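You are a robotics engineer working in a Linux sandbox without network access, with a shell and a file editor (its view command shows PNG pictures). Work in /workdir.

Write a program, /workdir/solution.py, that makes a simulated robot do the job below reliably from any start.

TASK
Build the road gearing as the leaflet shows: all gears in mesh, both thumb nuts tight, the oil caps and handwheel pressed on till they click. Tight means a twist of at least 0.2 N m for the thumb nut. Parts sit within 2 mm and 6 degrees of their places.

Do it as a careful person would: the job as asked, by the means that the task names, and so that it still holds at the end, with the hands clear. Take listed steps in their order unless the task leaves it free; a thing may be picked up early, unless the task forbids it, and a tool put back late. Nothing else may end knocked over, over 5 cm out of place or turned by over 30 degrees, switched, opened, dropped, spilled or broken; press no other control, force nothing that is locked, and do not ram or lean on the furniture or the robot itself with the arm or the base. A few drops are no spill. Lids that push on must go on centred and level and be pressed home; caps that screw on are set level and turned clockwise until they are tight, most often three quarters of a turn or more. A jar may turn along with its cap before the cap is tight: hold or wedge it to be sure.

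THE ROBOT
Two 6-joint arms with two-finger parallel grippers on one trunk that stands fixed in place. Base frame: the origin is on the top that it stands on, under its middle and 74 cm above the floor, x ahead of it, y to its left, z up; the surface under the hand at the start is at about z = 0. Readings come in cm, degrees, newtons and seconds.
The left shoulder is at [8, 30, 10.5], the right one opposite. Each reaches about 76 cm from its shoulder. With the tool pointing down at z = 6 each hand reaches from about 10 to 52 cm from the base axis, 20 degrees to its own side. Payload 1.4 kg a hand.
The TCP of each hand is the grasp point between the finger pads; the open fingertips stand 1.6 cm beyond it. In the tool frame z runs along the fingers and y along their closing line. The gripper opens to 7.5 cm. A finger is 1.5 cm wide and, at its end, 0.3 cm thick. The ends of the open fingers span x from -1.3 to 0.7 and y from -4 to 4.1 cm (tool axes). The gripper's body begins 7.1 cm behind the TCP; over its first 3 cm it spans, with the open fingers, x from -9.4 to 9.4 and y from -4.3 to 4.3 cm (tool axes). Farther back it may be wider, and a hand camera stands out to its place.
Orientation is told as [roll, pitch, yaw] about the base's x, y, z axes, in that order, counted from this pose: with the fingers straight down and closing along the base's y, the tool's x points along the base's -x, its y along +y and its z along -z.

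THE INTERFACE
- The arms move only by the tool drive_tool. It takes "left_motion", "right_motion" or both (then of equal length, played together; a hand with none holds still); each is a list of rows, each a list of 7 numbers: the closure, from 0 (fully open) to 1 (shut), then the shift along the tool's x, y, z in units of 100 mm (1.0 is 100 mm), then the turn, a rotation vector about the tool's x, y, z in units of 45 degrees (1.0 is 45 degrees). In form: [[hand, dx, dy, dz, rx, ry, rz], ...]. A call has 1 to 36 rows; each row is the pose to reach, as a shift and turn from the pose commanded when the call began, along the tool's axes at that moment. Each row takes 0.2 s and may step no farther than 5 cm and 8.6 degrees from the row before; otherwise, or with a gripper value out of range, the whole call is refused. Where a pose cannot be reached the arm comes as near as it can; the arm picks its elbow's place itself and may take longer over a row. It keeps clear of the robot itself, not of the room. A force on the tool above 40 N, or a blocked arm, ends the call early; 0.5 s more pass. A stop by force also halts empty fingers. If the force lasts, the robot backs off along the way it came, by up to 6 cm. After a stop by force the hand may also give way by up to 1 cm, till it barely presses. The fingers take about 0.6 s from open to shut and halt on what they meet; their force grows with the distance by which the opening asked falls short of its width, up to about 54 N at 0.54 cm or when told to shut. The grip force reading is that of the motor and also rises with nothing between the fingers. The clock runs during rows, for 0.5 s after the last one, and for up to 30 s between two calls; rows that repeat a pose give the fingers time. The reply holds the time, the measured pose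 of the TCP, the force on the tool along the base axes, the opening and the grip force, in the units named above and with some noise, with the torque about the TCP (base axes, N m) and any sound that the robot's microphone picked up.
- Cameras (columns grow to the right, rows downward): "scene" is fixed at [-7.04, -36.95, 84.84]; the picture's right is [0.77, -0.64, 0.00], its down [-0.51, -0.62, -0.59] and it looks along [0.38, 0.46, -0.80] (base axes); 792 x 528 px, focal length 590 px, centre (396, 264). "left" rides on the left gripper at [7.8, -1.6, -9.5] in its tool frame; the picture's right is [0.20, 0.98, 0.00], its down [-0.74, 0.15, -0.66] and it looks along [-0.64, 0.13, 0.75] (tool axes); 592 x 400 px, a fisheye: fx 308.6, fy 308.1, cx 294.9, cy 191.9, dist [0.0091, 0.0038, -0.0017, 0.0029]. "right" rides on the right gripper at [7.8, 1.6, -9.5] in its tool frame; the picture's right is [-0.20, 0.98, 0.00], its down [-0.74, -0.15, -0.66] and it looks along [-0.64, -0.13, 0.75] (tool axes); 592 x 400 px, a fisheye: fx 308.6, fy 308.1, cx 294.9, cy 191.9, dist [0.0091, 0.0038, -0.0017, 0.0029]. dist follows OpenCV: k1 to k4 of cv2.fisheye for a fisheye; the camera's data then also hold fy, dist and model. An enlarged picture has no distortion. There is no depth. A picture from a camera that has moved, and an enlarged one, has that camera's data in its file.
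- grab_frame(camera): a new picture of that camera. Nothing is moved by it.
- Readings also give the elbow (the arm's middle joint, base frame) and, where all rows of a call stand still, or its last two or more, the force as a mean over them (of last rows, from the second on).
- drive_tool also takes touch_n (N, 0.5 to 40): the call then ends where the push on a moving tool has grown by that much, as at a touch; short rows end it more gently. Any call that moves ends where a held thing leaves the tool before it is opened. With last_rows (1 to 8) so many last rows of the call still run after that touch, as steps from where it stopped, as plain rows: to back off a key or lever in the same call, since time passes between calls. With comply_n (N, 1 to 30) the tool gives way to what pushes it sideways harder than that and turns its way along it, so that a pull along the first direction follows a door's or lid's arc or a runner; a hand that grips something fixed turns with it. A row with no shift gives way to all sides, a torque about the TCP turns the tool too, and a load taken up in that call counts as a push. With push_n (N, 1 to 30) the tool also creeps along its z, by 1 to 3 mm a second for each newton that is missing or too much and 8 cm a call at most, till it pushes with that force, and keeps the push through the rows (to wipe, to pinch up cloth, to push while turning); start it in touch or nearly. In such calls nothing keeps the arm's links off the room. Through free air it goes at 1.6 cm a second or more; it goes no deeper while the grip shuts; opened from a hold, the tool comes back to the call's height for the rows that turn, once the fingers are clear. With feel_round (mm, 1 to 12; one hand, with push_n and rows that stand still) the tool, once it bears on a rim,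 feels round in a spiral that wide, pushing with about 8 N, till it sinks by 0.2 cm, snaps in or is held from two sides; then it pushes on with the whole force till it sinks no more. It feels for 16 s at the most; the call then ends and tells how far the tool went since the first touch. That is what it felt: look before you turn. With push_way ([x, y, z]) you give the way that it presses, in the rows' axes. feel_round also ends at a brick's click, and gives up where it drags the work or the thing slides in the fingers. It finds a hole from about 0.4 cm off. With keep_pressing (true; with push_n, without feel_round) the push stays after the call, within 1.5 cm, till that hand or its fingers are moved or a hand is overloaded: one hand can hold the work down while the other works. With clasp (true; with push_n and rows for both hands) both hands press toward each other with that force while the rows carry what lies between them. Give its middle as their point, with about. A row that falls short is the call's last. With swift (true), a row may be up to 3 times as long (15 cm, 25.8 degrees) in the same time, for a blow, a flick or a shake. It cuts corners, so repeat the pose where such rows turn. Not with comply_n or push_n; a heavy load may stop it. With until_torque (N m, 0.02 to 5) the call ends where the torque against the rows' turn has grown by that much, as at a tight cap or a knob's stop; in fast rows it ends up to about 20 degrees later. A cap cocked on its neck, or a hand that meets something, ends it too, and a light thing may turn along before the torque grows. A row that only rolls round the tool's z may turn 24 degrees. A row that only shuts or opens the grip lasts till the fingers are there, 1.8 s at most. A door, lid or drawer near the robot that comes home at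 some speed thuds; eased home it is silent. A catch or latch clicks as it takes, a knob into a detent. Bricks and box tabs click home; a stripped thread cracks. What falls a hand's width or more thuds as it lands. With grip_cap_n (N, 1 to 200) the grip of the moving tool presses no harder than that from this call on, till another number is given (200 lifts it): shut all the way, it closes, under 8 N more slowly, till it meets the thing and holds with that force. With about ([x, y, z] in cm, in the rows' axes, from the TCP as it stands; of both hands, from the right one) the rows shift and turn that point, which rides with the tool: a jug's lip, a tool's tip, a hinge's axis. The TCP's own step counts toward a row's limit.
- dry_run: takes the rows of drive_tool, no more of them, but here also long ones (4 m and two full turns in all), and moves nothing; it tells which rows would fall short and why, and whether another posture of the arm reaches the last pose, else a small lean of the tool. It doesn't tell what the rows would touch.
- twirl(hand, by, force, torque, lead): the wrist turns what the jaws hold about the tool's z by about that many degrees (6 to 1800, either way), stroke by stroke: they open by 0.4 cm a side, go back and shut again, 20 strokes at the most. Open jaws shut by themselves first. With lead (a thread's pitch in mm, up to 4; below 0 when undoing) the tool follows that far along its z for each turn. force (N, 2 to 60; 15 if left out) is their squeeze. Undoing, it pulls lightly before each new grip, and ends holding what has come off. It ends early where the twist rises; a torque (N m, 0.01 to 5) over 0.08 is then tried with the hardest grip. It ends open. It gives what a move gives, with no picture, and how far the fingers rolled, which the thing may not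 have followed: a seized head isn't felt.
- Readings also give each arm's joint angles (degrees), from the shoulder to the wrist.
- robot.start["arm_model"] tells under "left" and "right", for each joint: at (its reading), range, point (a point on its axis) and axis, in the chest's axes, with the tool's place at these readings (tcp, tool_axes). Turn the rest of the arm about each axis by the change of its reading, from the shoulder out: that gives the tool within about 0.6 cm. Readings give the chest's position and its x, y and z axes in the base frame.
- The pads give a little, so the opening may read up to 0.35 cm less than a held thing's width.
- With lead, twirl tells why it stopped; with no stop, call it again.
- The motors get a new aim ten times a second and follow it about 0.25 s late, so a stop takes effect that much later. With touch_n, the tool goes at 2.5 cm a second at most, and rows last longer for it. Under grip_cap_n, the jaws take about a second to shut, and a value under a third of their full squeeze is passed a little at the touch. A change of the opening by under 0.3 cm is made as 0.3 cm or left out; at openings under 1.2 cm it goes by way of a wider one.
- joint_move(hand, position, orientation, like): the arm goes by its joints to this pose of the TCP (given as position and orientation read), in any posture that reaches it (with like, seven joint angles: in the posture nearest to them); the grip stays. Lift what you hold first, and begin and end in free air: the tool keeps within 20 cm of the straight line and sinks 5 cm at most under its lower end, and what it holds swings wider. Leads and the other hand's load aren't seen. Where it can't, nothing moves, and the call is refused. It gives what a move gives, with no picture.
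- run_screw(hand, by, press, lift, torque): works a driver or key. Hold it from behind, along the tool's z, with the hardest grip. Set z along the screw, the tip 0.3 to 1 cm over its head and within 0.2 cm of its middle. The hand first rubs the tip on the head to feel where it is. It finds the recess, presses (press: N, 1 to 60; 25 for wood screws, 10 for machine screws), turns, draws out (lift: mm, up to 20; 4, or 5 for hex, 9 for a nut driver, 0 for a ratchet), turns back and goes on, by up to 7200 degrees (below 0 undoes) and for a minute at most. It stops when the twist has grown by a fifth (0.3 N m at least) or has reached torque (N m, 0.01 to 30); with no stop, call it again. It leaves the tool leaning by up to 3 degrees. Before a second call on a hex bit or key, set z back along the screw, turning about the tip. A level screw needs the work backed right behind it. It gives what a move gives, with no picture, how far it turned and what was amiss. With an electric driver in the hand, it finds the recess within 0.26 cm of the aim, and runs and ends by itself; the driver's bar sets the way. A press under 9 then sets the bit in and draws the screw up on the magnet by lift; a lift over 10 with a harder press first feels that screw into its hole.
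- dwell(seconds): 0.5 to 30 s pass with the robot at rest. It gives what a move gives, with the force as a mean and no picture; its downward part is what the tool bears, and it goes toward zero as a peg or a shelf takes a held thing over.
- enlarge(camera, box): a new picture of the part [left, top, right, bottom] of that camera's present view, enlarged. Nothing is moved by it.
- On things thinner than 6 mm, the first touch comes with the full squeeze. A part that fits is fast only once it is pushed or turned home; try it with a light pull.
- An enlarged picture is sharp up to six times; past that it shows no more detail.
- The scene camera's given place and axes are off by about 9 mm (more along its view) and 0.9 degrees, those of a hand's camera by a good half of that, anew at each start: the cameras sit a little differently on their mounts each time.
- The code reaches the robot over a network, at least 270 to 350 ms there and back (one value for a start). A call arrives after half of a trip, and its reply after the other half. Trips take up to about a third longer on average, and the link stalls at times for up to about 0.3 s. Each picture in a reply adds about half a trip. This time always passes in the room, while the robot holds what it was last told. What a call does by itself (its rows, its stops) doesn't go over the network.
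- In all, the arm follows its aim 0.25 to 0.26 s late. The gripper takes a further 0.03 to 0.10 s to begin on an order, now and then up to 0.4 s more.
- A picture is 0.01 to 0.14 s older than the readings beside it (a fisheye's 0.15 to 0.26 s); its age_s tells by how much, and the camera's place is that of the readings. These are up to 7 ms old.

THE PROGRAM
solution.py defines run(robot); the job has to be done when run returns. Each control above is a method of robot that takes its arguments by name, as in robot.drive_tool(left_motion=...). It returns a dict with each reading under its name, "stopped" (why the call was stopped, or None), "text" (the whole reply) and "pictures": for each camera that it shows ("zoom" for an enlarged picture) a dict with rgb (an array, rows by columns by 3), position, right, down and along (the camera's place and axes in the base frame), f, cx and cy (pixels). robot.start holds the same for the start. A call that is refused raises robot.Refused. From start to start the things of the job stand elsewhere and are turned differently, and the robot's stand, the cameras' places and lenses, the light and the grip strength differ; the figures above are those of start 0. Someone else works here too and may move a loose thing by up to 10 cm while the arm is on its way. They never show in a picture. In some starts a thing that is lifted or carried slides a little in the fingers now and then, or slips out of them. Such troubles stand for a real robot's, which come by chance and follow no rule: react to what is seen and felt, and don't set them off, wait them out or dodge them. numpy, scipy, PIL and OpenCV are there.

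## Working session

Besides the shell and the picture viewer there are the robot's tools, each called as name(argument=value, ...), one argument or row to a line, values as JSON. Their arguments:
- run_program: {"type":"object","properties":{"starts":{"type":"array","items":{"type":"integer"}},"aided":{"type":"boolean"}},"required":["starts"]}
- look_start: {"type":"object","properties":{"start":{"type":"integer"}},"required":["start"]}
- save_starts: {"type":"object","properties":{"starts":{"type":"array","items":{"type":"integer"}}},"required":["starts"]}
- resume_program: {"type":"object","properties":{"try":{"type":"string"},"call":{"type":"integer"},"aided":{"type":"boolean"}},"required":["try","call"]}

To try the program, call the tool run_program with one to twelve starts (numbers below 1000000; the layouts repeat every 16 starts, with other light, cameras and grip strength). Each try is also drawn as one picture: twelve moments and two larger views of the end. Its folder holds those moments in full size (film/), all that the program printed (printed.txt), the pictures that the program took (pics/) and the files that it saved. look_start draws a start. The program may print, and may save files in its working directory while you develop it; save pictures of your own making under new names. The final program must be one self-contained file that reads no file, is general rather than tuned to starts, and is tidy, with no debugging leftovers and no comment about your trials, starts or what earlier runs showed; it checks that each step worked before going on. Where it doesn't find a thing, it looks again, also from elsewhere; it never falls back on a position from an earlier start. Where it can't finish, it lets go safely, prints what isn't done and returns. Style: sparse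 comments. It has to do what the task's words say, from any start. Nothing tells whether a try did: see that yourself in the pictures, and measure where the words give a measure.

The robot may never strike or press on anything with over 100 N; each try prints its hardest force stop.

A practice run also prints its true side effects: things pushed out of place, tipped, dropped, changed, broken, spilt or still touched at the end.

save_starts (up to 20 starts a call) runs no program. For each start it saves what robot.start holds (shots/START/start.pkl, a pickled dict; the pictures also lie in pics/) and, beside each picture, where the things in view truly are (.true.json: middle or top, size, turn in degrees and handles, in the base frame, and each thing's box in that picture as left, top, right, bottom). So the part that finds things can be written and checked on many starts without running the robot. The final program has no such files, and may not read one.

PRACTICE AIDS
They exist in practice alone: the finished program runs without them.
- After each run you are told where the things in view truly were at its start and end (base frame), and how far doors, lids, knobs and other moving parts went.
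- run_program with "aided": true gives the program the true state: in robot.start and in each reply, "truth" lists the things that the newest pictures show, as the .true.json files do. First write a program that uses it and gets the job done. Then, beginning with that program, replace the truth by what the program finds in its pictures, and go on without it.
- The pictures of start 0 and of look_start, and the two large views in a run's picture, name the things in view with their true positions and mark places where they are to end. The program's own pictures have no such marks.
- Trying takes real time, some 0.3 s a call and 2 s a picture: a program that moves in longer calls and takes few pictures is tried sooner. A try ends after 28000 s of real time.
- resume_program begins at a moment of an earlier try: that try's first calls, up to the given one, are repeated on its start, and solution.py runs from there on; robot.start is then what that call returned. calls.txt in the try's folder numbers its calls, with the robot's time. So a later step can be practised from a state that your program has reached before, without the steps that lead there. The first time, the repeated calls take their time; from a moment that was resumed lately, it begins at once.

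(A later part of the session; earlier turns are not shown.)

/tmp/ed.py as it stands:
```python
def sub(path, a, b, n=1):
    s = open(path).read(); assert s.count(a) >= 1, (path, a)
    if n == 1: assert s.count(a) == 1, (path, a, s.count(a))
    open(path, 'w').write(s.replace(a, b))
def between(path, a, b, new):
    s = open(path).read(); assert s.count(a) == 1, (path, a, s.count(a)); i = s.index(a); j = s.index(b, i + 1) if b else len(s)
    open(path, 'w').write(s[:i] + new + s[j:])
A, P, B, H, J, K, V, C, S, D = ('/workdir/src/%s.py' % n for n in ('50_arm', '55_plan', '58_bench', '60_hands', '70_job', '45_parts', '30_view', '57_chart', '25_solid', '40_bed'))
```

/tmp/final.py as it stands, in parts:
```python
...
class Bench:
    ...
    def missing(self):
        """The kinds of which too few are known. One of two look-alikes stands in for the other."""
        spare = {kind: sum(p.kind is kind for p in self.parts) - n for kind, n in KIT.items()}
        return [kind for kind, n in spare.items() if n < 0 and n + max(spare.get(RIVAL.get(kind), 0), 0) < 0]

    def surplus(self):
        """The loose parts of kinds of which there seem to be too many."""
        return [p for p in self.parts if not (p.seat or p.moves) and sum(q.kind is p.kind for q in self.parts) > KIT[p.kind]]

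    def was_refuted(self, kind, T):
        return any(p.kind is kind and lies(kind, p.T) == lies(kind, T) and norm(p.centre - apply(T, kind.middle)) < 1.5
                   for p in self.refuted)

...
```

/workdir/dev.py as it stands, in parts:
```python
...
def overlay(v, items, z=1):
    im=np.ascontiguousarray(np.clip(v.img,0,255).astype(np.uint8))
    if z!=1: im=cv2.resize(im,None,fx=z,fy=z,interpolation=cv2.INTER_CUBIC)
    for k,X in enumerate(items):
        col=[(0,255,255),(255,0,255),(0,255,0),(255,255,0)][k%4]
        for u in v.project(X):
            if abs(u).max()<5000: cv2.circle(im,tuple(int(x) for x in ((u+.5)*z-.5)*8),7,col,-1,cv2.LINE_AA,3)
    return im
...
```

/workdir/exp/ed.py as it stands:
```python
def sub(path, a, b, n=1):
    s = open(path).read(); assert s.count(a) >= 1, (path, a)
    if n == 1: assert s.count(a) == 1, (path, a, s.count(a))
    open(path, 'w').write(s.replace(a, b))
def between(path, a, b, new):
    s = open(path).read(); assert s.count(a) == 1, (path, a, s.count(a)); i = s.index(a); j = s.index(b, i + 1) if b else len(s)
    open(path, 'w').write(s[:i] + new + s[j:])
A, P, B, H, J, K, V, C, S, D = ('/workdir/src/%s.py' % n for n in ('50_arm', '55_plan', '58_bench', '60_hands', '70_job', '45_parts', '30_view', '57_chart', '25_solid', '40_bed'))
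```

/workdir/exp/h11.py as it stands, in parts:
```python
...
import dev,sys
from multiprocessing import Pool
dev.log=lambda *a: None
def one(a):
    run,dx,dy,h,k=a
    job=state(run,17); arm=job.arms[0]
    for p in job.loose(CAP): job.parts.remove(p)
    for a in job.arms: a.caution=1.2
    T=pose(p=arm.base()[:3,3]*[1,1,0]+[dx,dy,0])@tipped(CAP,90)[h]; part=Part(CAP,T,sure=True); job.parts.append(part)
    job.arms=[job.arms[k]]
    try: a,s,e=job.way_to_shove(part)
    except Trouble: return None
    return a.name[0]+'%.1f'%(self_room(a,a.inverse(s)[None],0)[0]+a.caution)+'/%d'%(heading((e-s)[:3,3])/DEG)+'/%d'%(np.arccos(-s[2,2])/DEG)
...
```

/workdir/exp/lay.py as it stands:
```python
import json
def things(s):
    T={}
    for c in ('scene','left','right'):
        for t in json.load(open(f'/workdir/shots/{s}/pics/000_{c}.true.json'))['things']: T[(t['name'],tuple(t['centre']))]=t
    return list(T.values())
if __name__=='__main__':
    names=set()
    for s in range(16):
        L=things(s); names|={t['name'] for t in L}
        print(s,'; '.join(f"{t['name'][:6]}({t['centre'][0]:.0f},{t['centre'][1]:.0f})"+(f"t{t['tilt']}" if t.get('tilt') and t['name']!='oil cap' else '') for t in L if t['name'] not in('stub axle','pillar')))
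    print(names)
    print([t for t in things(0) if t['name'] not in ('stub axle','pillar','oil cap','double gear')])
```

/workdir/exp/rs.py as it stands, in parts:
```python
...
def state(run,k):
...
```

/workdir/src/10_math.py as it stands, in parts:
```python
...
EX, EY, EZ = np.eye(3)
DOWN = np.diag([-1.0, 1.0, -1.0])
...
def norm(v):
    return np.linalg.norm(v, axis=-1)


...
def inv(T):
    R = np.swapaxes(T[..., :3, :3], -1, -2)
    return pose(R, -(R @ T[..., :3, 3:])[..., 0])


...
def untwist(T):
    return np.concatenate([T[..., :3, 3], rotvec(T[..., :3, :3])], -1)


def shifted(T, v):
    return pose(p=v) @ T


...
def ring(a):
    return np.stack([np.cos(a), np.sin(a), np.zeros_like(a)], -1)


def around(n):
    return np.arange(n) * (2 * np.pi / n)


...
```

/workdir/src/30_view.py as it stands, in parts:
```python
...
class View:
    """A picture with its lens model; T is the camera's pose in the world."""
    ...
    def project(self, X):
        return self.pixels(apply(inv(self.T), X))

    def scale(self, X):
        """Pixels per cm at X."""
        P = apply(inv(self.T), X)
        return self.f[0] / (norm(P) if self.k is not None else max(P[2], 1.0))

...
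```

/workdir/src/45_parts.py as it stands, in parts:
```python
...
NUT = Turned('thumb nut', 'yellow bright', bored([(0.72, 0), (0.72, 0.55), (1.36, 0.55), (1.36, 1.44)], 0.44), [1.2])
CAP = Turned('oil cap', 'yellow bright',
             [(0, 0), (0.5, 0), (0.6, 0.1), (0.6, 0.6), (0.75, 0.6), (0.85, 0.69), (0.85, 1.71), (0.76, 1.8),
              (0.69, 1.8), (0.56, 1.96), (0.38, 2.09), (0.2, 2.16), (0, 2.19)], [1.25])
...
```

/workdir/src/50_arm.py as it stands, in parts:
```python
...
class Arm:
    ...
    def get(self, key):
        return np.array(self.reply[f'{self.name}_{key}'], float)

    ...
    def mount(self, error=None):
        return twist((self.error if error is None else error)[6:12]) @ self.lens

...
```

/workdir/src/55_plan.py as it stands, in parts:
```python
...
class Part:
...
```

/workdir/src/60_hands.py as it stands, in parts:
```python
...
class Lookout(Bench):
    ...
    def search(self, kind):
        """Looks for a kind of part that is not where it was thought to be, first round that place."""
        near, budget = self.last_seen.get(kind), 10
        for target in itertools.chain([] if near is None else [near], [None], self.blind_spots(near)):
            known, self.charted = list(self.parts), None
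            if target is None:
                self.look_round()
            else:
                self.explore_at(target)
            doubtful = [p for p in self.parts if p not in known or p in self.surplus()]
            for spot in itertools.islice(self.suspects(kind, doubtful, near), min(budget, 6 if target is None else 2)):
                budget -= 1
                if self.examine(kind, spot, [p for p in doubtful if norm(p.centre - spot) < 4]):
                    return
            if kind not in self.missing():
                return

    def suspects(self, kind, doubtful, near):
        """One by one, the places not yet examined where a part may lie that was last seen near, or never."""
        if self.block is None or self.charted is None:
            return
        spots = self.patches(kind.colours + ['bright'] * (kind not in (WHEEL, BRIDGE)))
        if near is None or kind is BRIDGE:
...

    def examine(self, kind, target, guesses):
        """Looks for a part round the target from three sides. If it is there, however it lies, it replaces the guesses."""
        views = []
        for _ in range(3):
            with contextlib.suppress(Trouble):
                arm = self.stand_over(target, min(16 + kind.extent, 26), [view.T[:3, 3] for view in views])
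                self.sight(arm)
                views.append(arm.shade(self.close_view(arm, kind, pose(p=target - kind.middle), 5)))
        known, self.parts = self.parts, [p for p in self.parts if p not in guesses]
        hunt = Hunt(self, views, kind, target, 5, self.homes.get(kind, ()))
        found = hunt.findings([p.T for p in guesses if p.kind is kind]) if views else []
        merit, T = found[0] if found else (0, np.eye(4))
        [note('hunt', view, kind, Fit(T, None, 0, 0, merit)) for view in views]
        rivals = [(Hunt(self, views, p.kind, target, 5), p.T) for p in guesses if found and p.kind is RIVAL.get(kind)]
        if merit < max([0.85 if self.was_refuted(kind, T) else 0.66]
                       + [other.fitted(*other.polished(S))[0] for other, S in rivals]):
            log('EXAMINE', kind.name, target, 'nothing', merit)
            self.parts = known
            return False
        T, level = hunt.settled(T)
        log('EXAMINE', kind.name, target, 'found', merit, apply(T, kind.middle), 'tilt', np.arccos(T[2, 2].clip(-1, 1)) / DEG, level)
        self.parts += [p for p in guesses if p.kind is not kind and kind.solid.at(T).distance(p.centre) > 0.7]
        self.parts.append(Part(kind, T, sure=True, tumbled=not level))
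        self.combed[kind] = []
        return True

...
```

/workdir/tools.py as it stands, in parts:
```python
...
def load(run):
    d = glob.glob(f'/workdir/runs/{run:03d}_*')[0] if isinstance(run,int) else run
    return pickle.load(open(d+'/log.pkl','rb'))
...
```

```bash
cd /workdir && cat runs/054_start324/pics/930_right.json | cut -c1-500; echo; sed -n '/^class View/,/def project/p' src/30_view.py; cat > exp/j6.py <<'EOF'
# replays the failed examination of 054_start324 on its own pictures
from rs import *
import dev,json,sys
dev.log=lambda *a: print(*[np.round(x,2) if isinstance(x,(float,np.ndarray)) else x for x in a]); dev.note=lambda *a: None
D='/workdir/runs/054_start324/pics/'
def pic(n):
    c=json.load(open(D+n+'.json')); c['rgb']=cv2.imread(D+n+'.png')[...,::-1].copy(); return c
def setup():
    job=state('056_start324',0); job.parts=[]
    for s in job.seats[:-1]:
        s.part=Part(s.kind,shifted(s.T,(-0.7 if s.kind is NUT else 0)*EZ),s,True); job.parts.append(s.part)
    shots=iter([('930_right','931_zoom'),('933_right','934_zoom'),('937_left','938_zoom')])
    class Rb:
        def grab_frame(s,camera): return dict(pictures={camera:pic(s.now[0])})
        def enlarge(s,camera,box): return dict(pictures=dict(zoom=pic(s.now[1])))
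    rb=Rb()
    def stand_over(*a,**k):
        rb.now=next(shots); arm=job.arms['right' in rb.now[0]]; arm.robot=rb; arm.fix=np.eye(4)
        T=View(pic(rb.now[0])).read@inv(arm.lens); r=dict(arm.reply); r[arm.name+'_position']=T[:3,3]; r[arm.name+'_finger_gap']=7.5
        r[arm.name+'_orientation']=Rotation.from_matrix(T[:3,:3]@DOWN).as_euler('xyz',degrees=True); arm.reply=r
        return arm
    job.stand_over=stand_over
    _c=job.close_view
    def close_view(arm,*a):
        v=_c(arm,*a); X=np.array([-12.2,-29.0,.88]); print('   true cap at px',v.project(X),'of',v.w,v.h,'px/cm %.0f'%v.scale(X),'fix',untwist(arm.fix)); job.vs.append(v); return v
    job.close_view=close_view; job.vs=[]
    return job
spot=np.array([-12.4,-29.3,.8])
job=setup(); print(job.examine(CAP,spot,[]))
X=np.array([-12.2,-29.0,.88]); cv2.imwrite('/workdir/v/a.png',np.hstack([cv2.resize(overlay(v,[X+.9*ring(around(30))]),(450,450))[...,::-1] for v in job.vs]))
EOF
timeout 200 ./py exp/j6.py
```

```text
{"position": [16.56, -25.9, 18.33], "right": [0.4903, 0.8353, -0.2485], "down": [0.8706, -0.4563, 0.184], "along": [0.0403, -0.3066, -0.951], "f": 308.6, "cx": 294.9, "cy": 191.9, "fy": 308.1, "dist": [0.0091, 0.0038, -0.0017, 0.0029], "model": "fisheye", "age_s": 0.226}

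class View:
    """A picture with its lens model; T is the camera's pose in the world."""

    def __init__(self, pic, arm=None):
        self.img, self.arm = np.asarray(pic['rgb'], np.float32), arm
        self.h, self.w = self.img.shape[:2]
        u, _, vt = np.linalg.svd(np.array([pic['right'], pic['down'], pic['along']], float).T)
        self.read = self.T = pose(u @ vt, pic['position'])
        self.f = np.array([pic['f'], pic.get('fy', pic['f'])], float)
        self.k = np.array(pic['dist'], float) if pic.get('model') == 'fisheye' else None
        self.c = np.array([pic['cx'], pic['cy']], float) - 0.5
        self.hidden = np.zeros((self.h, self.w), np.uint8)
        self.tensors = {}

    def pixels(self, P):
        if self.k is None:
            return self.c + self.f * P[..., :2] / np.maximum(P[..., 2:], 0.3)
        r = np.maximum(norm(P[..., :2]), 1e-9)
        a = np.arctan2(r, P[..., 2])
        s, k = np.minimum(a * a, 1.7), self.k
        d = a * (1 + s * (k[0] + s * (k[1] + s * (k[2] + s * k[3]))))
        return self.c + self.f * P[..., :2] * (d / r)[..., None]

    def project(self, X):
  bed 0 0.0
  bridge 0 0.0
  sight [0. 0. 0.] [0. 0. 0.]
   true cap at px [301.72 293.08] of 592 592 px/cm 41 fix [0. 0. 0. 0. 0. 0.]
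  bed 99 0.83
  bridge 149 0.71
  sight [-0.28  0.05 -0.11] [ 0.06 -0.76 -0.36]
   true cap at px [317.58 299.62] of 592 592 px/cm 40 fix [-0.28  0.05 -0.11  0.   -0.01 -0.01]
  bed 22 1.0
  bridge 0 0.0
  sight [-0.07 -0.03 -0.07] [-0.12 -0.02  0.16]
   true cap at px [299.68 353.5 ] of 592 592 px/cm 42 fix [-0.07 -0.03 -0.07 -0.   -0.    0.  ]
EXAMINE oil cap [-12.4 -29.3   0.8] found 0.99 [-12.35 -29.3    0.84] tilt 90.0 True
True
```

```bash
cd /workdir && ./py - <<'EOF'
s=open('/workdir/exp/j6.py').read()
s=s[:s.index("spot=np.array")].replace("print('   true cap at px',v.project(X),'of',v.w,v.h,'px/cm %.0f'%v.scale(X),'fix',untwist(arm.fix)); ","")
s+='''
from multiprocessing import Pool
def one(k):
    rng=np.random.default_rng(k); out=[]
    dev.log=lambda *a: out.append(' '.join(str(np.round(x,2) if isinstance(x,(float,np.ndarray)) else x) for x in a)) if a[0]=='EXAMINE' else None
    job=setup(); spot=np.array([-12.4,-29.5,.7])+rng.uniform(-1,1,3)*[.7,.7,.5]
    for a in job.arms: a.error=a.error+(k>=8)*np.linalg.cholesky(a.spread)@rng.normal(size=15)*1.5
    job.examine(CAP,spot,[]); return out[-1]
with Pool(4) as p: print('\\n'.join(p.map(one,range(20))))
'''
open('/workdir/exp/j7.py','w').write(s)
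EOF
timeout 400 ./py exp/j7.py; sed -n '/    def survey/,/    def mind_each/p' src/60_hands.py | grep -vE 'note\(|log\('; grep -n "^CAP\|^NUT\|^SHORT\|^TALL\|^PINION" -A2 src/45_parts.py | cut -c1-190
```

```text
EXAMINE oil cap [-12.21 -29.82   0.24] found 1.04 [-12.34 -29.3    0.85] tilt 90.0 True
EXAMINE oil cap [-12.38 -28.87   0.34] found 1.03 [-12.34 -29.3    0.85] tilt 90.0 True
EXAMINE oil cap [-12.73 -29.78   1.01] found 1.01 [-12.35 -29.3    0.85] tilt 90.0 True
EXAMINE oil cap [-12.98 -29.87   1.  ] found 1.02 [-12.34 -29.3    0.85] tilt 90.0 True
EXAMINE oil cap [-11.78 -29.48   1.18] found 1.04 [-12.34 -29.3    0.85] tilt 90.0 True
EXAMINE oil cap [-11.97 -29.07   0.72] found 1.03 [-12.34 -29.3    0.85] tilt 90.0 True
EXAMINE oil cap [-12.35 -29.72   0.57] found 1.03 [-12.34 -29.3    0.85] tilt 90.0 True
EXAMINE oil cap [-12.22 -28.94   0.98] found 1.03 [-12.34 -29.3    0.85] tilt 90.0 True
EXAMINE oil cap [-12.64 -28.82   0.52] nothing 0.65
EXAMINE oil cap [-11.88 -29.8    0.8 ] found 0.98 [-12.3  -29.38   0.85] tilt 90.0 True
EXAMINE oil cap [-11.76 -29.91   1.03] found 1.05 [-12.26 -29.23   0.85] tilt 90.0 True
EXAMINE oil cap [-12.92 -29.5    0.8 ] found 0.99 [-12.34 -29.27   0.85] tilt 90.0 True
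EXAMINE oil cap [-12.75 -28.87   0.39] found 0.96 [-12.28 -29.23   0.85] tilt 90.0 True
EXAMINE oil cap [-11.89 -29.     1.01] found 1.01 [-12.32 -29.14   0.85] tilt 90.0 True
EXAMINE oil cap [-11.94 -29.69   0.9 ] nothing 0.54
EXAMINE oil cap [-12.13 -29.06   0.54] found 1.01 [-12.43 -29.27   0.85] tilt 90.0 True
EXAMINE oil cap [-12.31 -29.6    0.29] found 0.67 [-12.31 -29.05   1.1 ] tilt 0.0 True
EXAMINE oil cap [-11.92 -29.97   0.76] found 0.91 [-12.53 -29.29   0.85] tilt 90.0 True
EXAMINE oil cap [-12.54 -29.2    0.48] found 1.02 [-12.3  -29.15   0.84] tilt 90.0 True
EXAMINE oil cap [-12.51 -28.9    0.47] found 0.7 [-12.46 -29.46   1.1 ] tilt 0.0 True
    def survey(self):
        """Gets to know the bench and the arms."""
        for arm in self.arms:
            arm.travel([arm.inverse(tool_pose(arm.T[:3, 3] + [-8, 0, 3], 0, -5 * DEG)), self.stance(arm)])
        for rank in (0, 2, 4, 6, 8, 1, 3):
            with self.arms_aside(rank):
                if self.find_station():
                    found = self.find_leaflet(90)
                    self.explore(self.scene_view(), self.scene_view)
                    break
        else:
            raise Trouble('the bed is not to be seen')
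        for rank, least in enumerate((90, 75, 60, 15)):
            if not found:
                with self.arms_aside(rank, apply(self.glimpses[-1][1], grid([0], np.arange(-26, 27), [1]))):
                    found = self.find_leaflet(least)
        self.set_fence(PINION.height)
        for arm in self.arms:
            self.calibrate(arm)
        self.mind_each_other()
        for _ in range(3):
            if self.block is None:
                self.search(AXLE)
        spots = []
        for again in (False, True):
            if self.missing():
                self.look_round(again)
                spots += self.patches(['yellow', 'bright', 'grey', 'red'])
        self.set_fence(PINION.height)
        doubtful = self.surplus()
        self.parts = [p for p in self.parts if p not in doubtful]
        for target in itertools.takewhile(lambda _: self.missing(),
                                          itertools.chain([p.centre for p in doubtful], self.blind_spots())):
            self.explore_at(target)
        self.oddities = [P for P in spots if self.things().distance(P) > 1.5]
        self.set_fence()

    def mind_each_other(self):
148:PINION = Turned('pinion shaft', 'yellow grey bright',
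149-                [(0, 0), (0.44, 0), (0.6, 0.16), (0.6, 1.55), (1.2, 1.55), (1.2, 2.45), (0.9, 2.45), (0.9, 5.5),
150-                 (0.6, 5.5), (0.6, 7.98), (0.43, 8.15), (0, 8.15)], [6.7, 4.4], [(12, 1.55, 2.45)])
151:SHORT = Turned('short spacer', 'yellow bright', tube(1, 1, 0.62), [0.85], two_ended=True)
152:TALL = Turned('tall spacer', 'yellow bright', tube(1, 2, 0.62), [1.2], two_ended=True)
153-DOUBLE = Turned('double gear', 'grey', bored([(3.2, 0), (3.2, 0.9), (1.2, 0.9), (1.2, 2), (1, 2), (1, 3.1), (0.95, 3.15)], 0.62),
154-                [2.88], [(28, 0, 0.9), (12, 0.9, 2)])
--
158:NUT = Turned('thumb nut', 'yellow bright', bored([(0.72, 0), (0.72, 0.55), (1.36, 0.55), (1.36, 1.44)], 0.44), [1.2])
159:CAP = Turned('oil cap', 'yellow bright',
160-             [(0, 0), (0.5, 0), (0.6, 0.1), (0.6, 0.6), (0.75, 0.6), (0.85, 0.69), (0.85, 1.71), (0.76, 1.8),
161-              (0.69, 1.8), (0.56, 1.96), (0.38, 2.09), (0.2, 2.16), (0, 2.19)], [1.25])
--
167:PINION.matt = Solid([drum(1.5, 1.55, 2.45), drum(0.9, 2.45, 5.5), drum(0.45, 8.05, 8.15)])
168-KIT = {PINION: 1, AXLE: 3, SHORT: 1, TALL: 1, DOUBLE: 2, FINAL: 1, PILLAR: 2, BRIDGE: 1, NUT: 2, WHEEL: 1, CAP: 3}
169-RIVAL = {SHORT: TALL, TALL: SHORT, DOUBLE: FINAL, FINAL: DOUBLE}
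```

```bash
cd /workdir && ./py - <<'EOF'
from ed import *
sub(H,"""            if kind not in self.missing():
                return

    def suspects""","""            if kind not in self.missing():
                return
        # Views that miss the bed may be at odds with each other, so at last each place gets a single one.
        for spot in self.combed.get(kind, [])[:8]:
            if self.examine(kind, spot, [p for p in self.surplus() if norm(p.centre - spot) < 4], 1):
                return

    def suspects""")
sub(H,'''    def examine(self, kind, target, guesses):
        """Looks for a part round the target from three sides. If it is there, however it lies, it replaces the guesses."""
        views = []
        for _ in range(3):''','''    def examine(self, kind, target, guesses, sides=3):
        """Looks for a part round the target from some sides. If it is there, however it lies, it replaces the guesses."""
        views = []
        for _ in range(sides):''')
sub(H,"[0.85 if self.was_refuted(kind, T) else 0.66]","[0.85 if sides == 1 or self.was_refuted(kind, T) else 0.66]")
s=open('/workdir/exp/j7.py').read()
s=s[:s.index("from multiprocessing")].replace("def setup():","def setup(L):").replace("iter([('930_right','931_zoom'),('933_right','934_zoom'),('937_left','938_zoom')])","iter(L)")
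s+='''
from multiprocessing import Pool
import glob
names=sorted((f.split('/')[-1][:-4] for f in glob.glob(D+'*.png')),key=lambda n:int(n.split('_')[0]))
pairs=[(a,b) for a,b in zip(names,names[1:]) if int(a.split('_')[0])>925 and b.endswith('zoom') and a.endswith(('left','right')) and int(b.split('_')[0])==int(a.split('_')[0])+1]
def one(a):
    k,L=a; rng=np.random.default_rng(k); out=[]
    dev.log=lambda *a: out.append(' '.join(str(np.round(x,2) if isinstance(x,(float,np.ndarray)) else x) for x in a[2:])) if a[0]=='EXAMINE' else None
    job=setup([L]); arm=job.stand_over(); v=View(pic(L[1])); T=arm.T@arm.mount(); d=T[:3,:3]@[*((np.array([v.w,v.h])/2-v.c)/v.f),1] if 0 else None
    R=(T@inv(View(pic(L[0])).read)@v.read)[:3,:3]; d=R@[*((np.array([v.w,v.h])/2-v.c)/v.f),1]; spot=T[:3,3]+d*(.7-T[2,3])/d[2]
    if d[2]>-.3 or norm(spot)>55: return L[1]+' skip'
    job=setup([L])
    for a in job.arms: a.error=a.error+(k>0)*np.linalg.cholesky(a.spread)@rng.normal(size=15)*1.5
    job.examine(CAP,spot,[],1); return L[1]+' '+(out[-1] if out else '')
with Pool(4) as p: print('\\n'.join(p.map(one,[(k,L) for L in pairs[:3] for k in (0,8,14,16,19)]+[(0,L) for L in pairs[3:]])))
'''
open('/workdir/exp/j8.py','w').write(s)
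EOF
timeout 500 ./py exp/j8.py 2>&1 | cut -c1-110 | tail -62
```

```text
938_zoom [-13.44 -29.63   0.7 ] found 1.13 [-12.32 -29.07   0.85] tilt 90.0 True
938_zoom [-13.44 -29.63   0.7 ] found 1.11 [-12.4  -29.28   0.85] tilt 90.0 True
941_zoom [10.63 10.04  0.7 ] nothing 0.27
944_zoom [11.11 10.7   0.7 ] nothing 0.28
947_zoom [11.14 10.8   0.7 ] nothing 0.38
950_zoom [10.92 11.27  0.7 ] nothing 0.07
964_zoom [-9.78 16.41  0.7 ] nothing 0.34
967_zoom [-13.14   7.45   0.7 ] nothing 0.15
970_zoom [-13.5    8.08   0.7 ] nothing -0.07
973_zoom [-14.     7.44   0.7 ] nothing -0.07
977_zoom [ 14.3  -11.49   0.7 ] nothing 0.45
980_zoom [ 11.25 -10.46   0.7 ] nothing 0.49
983_zoom [ 11.91 -10.49   0.7 ] nothing 0.23
986_zoom [ 11.47 -10.86   0.7 ] nothing 0.46
991_zoom [-4.1  -6.45  0.7 ] nothing 0.62
997_zoom [ -0.38 -12.37   0.7 ] nothing 0.51
1000_zoom [  1.27 -17.21   0.7 ] nothing 0.41
1003_zoom [  2.74 -14.09   0.7 ] nothing 0.5
1006_zoom [ -5.5  -15.87   0.7 ] nothing 0.28
1009_zoom [ -5.52 -16.04   0.7 ] nothing 0.11
1012_zoom [ -6.42 -16.22   0.7 ] nothing 0.26
1017_zoom [19.08  5.84  0.7 ] nothing 0
1021_zoom [8.97 6.14 0.7 ] nothing 0.57
1024_zoom [8.98 5.89 0.7 ] nothing 0.32
1027_zoom [9.33 5.66 0.7 ] nothing 0.32
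1030_zoom [-7.71 12.02  0.7 ] nothing 0.0
1033_zoom [-7.66 11.93  0.7 ] nothing 0.11
1036_zoom [-8.17 12.27  0.7 ] nothing 0.0
1047_zoom [ 27.73 -25.49   0.7 ] nothing 0.44
1053_zoom [ 27.9  -19.29   0.7 ] nothing 0.27
1056_zoom [ 27.11 -17.66   0.7 ] nothing 0.42
1059_zoom [ 27.97 -21.11   0.7 ] nothing 0.15
1063_zoom [ 30.88 -19.24   0.7 ] nothing 0.31
1066_zoom [ 28.59 -16.04   0.7 ] nothing 0.48
1069_zoom [ 32.81 -17.08   0.7 ] nothing 0.3
1081_zoom [  6.86 -16.09   0.7 ] nothing 0.24
1084_zoom [  6.44 -24.67   0.7 ] nothing 0.36
1088_zoom [  7.45 -23.28   0.7 ] nothing 0.15
1091_zoom [  7.54 -23.     0.7 ] nothing -0.02
1094_zoom [32.1  28.16  0.7 ] nothing 0.5
1118_zoom [ 14.12 -12.04   0.7 ] nothing 0.48
1138_zoom [36.68 27.84  0.7 ] nothing 0.3
1141_zoom [13.03 29.73  0.7 ] nothing 0.39
1146_zoom [ 0.45 13.3   0.7 ] nothing 0.53
1149_zoom [-1.03 17.62  0.7 ] nothing 0.46
1152_zoom [-4.62 16.82  0.7 ] nothing 0.74
1155_zoom [ -4.84 -50.61   0.7 ] nothing 0.12
1158_zoom [ -4.89 -51.36   0.7 ] nothing -0.13
1161_zoom [ -5.8  -50.32   0.7 ] nothing -0.1
1164_zoom [24.58 35.54  0.7 ] nothing 0
1168_zoom skip
1180_zoom [ 14.22 -11.63   0.7 ] nothing 0.47
1192_zoom [  5.03 -19.45   0.7 ] nothing 0.21
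1195_zoom [ -1.58 -26.85   0.7 ] nothing 0
1199_zoom [ -1.94 -20.03   0.7 ] nothing 0.12
1202_zoom [ -1.48 -20.78   0.7 ] nothing 0.03
1205_zoom [ -1.62 -21.03   0.7 ] nothing 0.2
1217_zoom [36.91 27.64  0.7 ] nothing 0.16
1220_zoom [13.87 30.12  0.7 ] nothing 0.3
1231_zoom [ -0.26 -17.24   0.7 ] nothing 0.21
1248_zoom [ 27.7  -25.85   0.7 ] nothing 0.44
1252_zoom [ 33.88 -38.66   0.7 ] nothing -0.18
```

```bash
cd /workdir && ls && cmp solution.py bak/final_t.py && echo same && diff -r bak/src_t src | head -60
```

```text
__pycache__
bak
dev.py
dev0.py
e1
e5
exp
final
lb
lg
lt
mk
pics
py
resume.txt
runs
shots
show
sm
solution.py
src
start0
tools.py
v
same
diff -r bak/src_t/60_hands.py src/60_hands.py
202a203,206
>         # Views that miss the bed may be at odds with each other, so at last each place gets a single one.
>         for spot in self.combed.get(kind, [])[:8]:
>             if self.examine(kind, spot, [p for p in self.surplus() if norm(p.centre - spot) < 4], 1):
>                 return
222,223c226,227
<     def examine(self, kind, target, guesses):
<         """Looks for a part round the target from three sides. If it is there, however it lies, it replaces the guesses."""
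---
>     def examine(self, kind, target, guesses, sides=3):
>         """Looks for a part round the target from some sides. If it is there, however it lies, it replaces the guesses."""
225c229
<         for _ in range(3):
---
>         for _ in range(sides):
236c240
<         if merit < max([0.85 if self.was_refuted(kind, T) else 0.66]
---
>         if merit < max([0.85 if sides == 1 or self.was_refuted(kind, T) else 0.66]
```

```bash
cd /workdir && cat mk final && sed -n 170,250p src/60_hands.py
```

```text
#!/bin/bash
cd /workdir; cat src/[0-9]*.py exp/devlib.py "$@" > solution.py; python3 -m py_compile solution.py
#!/bin/bash
# final build: src without the log/note lines; reports unused names
cd /workdir; OUT=${1:-solution.py}
cat src/[0-9]*.py | grep -vE '^\s*\[?(log|note)\(' | sed -e :a -e '/^\n*$/{$d;N;ba' -e '}' > $OUT
python3 - $OUT <<'PY'
import ast,sys,re,builtins,collections
s=open(sys.argv[1]).read(); t=ast.parse(s); words=collections.Counter(re.findall(r'\w+',s))
for f in ast.walk(t):
    if isinstance(f,ast.FunctionDef):
        st={n.id for n in ast.walk(f) if isinstance(n,ast.Name) and isinstance(n.ctx,ast.Store)}|{a.arg for a in f.args.args}|{h.name for h in ast.walk(f) if isinstance(h,ast.ExceptHandler) and h.name}
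        ld={n.id for n in ast.walk(f) if isinstance(n,ast.Name) and isinstance(n.ctx,ast.Load)}
        if st-ld-{'_','self'}: print('unused in',f.name,st-ld-{'_','self'})
print('once:',[w for w in {n.name for n in ast.walk(t) if isinstance(n,(ast.FunctionDef,ast.ClassDef))}|{n.id for b in t.body if isinstance(b,ast.Assign) for n in ast.walk(b) if isinstance(n,ast.Name) and isinstance(n.ctx,ast.Store)}|{n.attr for n in ast.walk(t) if isinstance(n,ast.Attribute) and isinstance(n.ctx,ast.Store)}|{(a.asname or a.name) for n in t.body if isinstance(n,(ast.Import,ast.ImportFrom)) for a in n.names} if words[w]==1])
known={n.id for n in ast.walk(t) if isinstance(n,ast.Name) and isinstance(n.ctx,ast.Store)}|{n.name for n in ast.walk(t) if isinstance(n,(ast.FunctionDef,ast.ClassDef,ast.ExceptHandler))}|{n.arg for n in ast.walk(t) if isinstance(n,ast.arg)}|{(a.asname or a.name) for n in t.body if isinstance(n,(ast.Import,ast.ImportFrom)) for a in n.names}|set(dir(builtins))
print('undefined:',{n.id for n in ast.walk(t) if isinstance(n,ast.Name)}-known, 'lines',s.count('\n'),'widest',max(map(len,s.split('\n'))))
PY
            weight = weight * np.where(norm(P - target) < 6, 0.02, 1)
            log('sweep', target, [kind.name for kind in self.missing()])
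            yield target

    def look_round(self, again=False):
        """Explores the whole table anew with the scene camera; or again, for what the arms hid."""
        for arm in self.arms:
            self.park(arm)
        if not again:
            self.bare = None
        with self.arms_aside(0, self.cells[self.unseen() & (norm(self.cells) < 45)][::7] + EZ if again else None):
            self.explore(self.scene_view(), self.scene_view)

    def patches(self, colours):
        """The places where the last chart shows these colours."""
        return [self.landing(self.charted.view.T[:3, 3], (X.min(0) + X.max(0)) / 2) for X in self.charted.blobs(colours)]

    def search(self, kind):
        """Looks for a kind of part that is not where it was thought to be, first round that place."""
        near, budget = self.last_seen.get(kind), 10
        for target in itertools.chain([] if near is None else [near], [None], self.blind_spots(near)):
            known, self.charted = list(self.parts), None
            if target is None:
                self.look_round()
            else:
                self.explore_at(target)
            doubtful = [p for p in self.parts if p not in known or p in self.surplus()]
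            for spot in itertools.islice(self.suspects(kind, doubtful, near), min(budget, 6 if target is None else 2)):
                budget -= 1
                if self.examine(kind, spot, [p for p in doubtful if norm(p.centre - spot) < 4]):
                    return
            if kind not in self.missing():
                return
        # Views that miss the bed may be at odds with each other, so at last each place gets a single one.
        for spot in self.combed.get(kind, [])[:8]:
            if self.examine(kind, spot, [p for p in self.surplus() if norm(p.centre - spot) < 4], 1):
                return

    def suspects(self, kind, doubtful, near):
        """One by one, the places not yet examined where a part may lie that was last seen near, or never."""
        if self.block is None or self.charted is None:
            return
        spots = self.patches(kind.colours + ['bright'] * (kind not in (WHEEL, BRIDGE)))
        if near is None or kind is BRIDGE:
            spots.sort(key=lambda P: norm(P) + 30 * (self.furniture.distance(P) < 1))
        else:
            spots += [self.landing(P + 30 * EZ, P)
                      for P in [near, *grid([0], [-10, 0, 10], [0])][:1 if self.charted.view.arm else 4]]
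            spots.sort(key=lambda P: norm((P - near)[:2]) + 30 * any(norm(P - old) < 2 for old in self.oddities))
        alike = sorted((p for p in doubtful if set(p.kind.colours) & set(kind.colours)),
                       key=lambda p: (p.kind is not kind, 0 if near is None else norm(p.centre - near)))
        for spot in [p.centre for p in alike] + spots:
            if all(norm(spot - P) > 3.5 for P in self.combed.setdefault(kind, [])):
                self.combed[kind].append(spot)
                yield spot

    def examine(self, kind, target, guesses, sides=3):
        """Looks for a part round the target from some sides. If it is there, however it lies, it replaces the guesses."""
        views = []
        for _ in range(sides):
            with contextlib.suppress(Trouble):
                arm = self.stand_over(target, min(16 + kind.extent, 26), [view.T[:3, 3] for view in views])
                self.sight(arm)
                views.append(arm.shade(self.close_view(arm, kind, pose(p=target - kind.middle), 5)))
        known, self.parts = self.parts, [p for p in self.parts if p not in guesses]
        hunt = Hunt(self, views, kind, target, 5, self.homes.get(kind, ()))
        found = hunt.findings([p.T for p in guesses if p.kind is kind]) if views else []
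        merit, T = found[0] if found else (0, np.eye(4))
        [note('hunt', view, kind, Fit(T, None, 0, 0, merit)) for view in views]
        rivals = [(Hunt(self, views, p.kind, target, 5), p.T) for p in guesses if found and p.kind is RIVAL.get(kind)]
        if merit < max([0.85 if sides == 1 or self.was_refuted(kind, T) else 0.66]
                       + [other.fitted(*other.polished(S))[0] for other, S in rivals]):
            log('EXAMINE', kind.name, target, 'nothing', merit)
            self.parts = known
            return False
        T, level = hunt.settled(T)
        log('EXAMINE', kind.name, target, 'found', merit, apply(T, kind.middle), 'tilt', np.arccos(T[2, 2].clip(-1, 1)) / DEG, level)
        self.parts += [p for p in guesses if p.kind is not kind and kind.solid.at(T).distance(p.centre) > 0.7]
        self.parts.append(Part(kind, T, sure=True, tumbled=not level))
        self.combed[kind] = []
        return True
```

```bash
cd /workdir && ./mk exp/full.py >/dev/null; (timeout 550 ./py exp/t1.py 0 4 6 9 2>&1 | grep -E "END|Error|Traceback" | cut -c1-200); cp bak/final_t.py solution.py
```

```text
END ALL DONE t 1381.2 calls 602
END ALL DONE t 1484.8 calls 640
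END ALL DONE t 1570.1 calls 665
END ALL DONE t 1458.6 calls 620
```

```bash
cd /workdir && ./final && rm -rf bak/src_u && cp -r src bak/src_u && cp solution.py bak/final_u.py && diff bak/final_t.py solution.py | wc -l
```

```text
once: ['__add__', 'run']
undefined: set() lines 3063 widest 132
19
```

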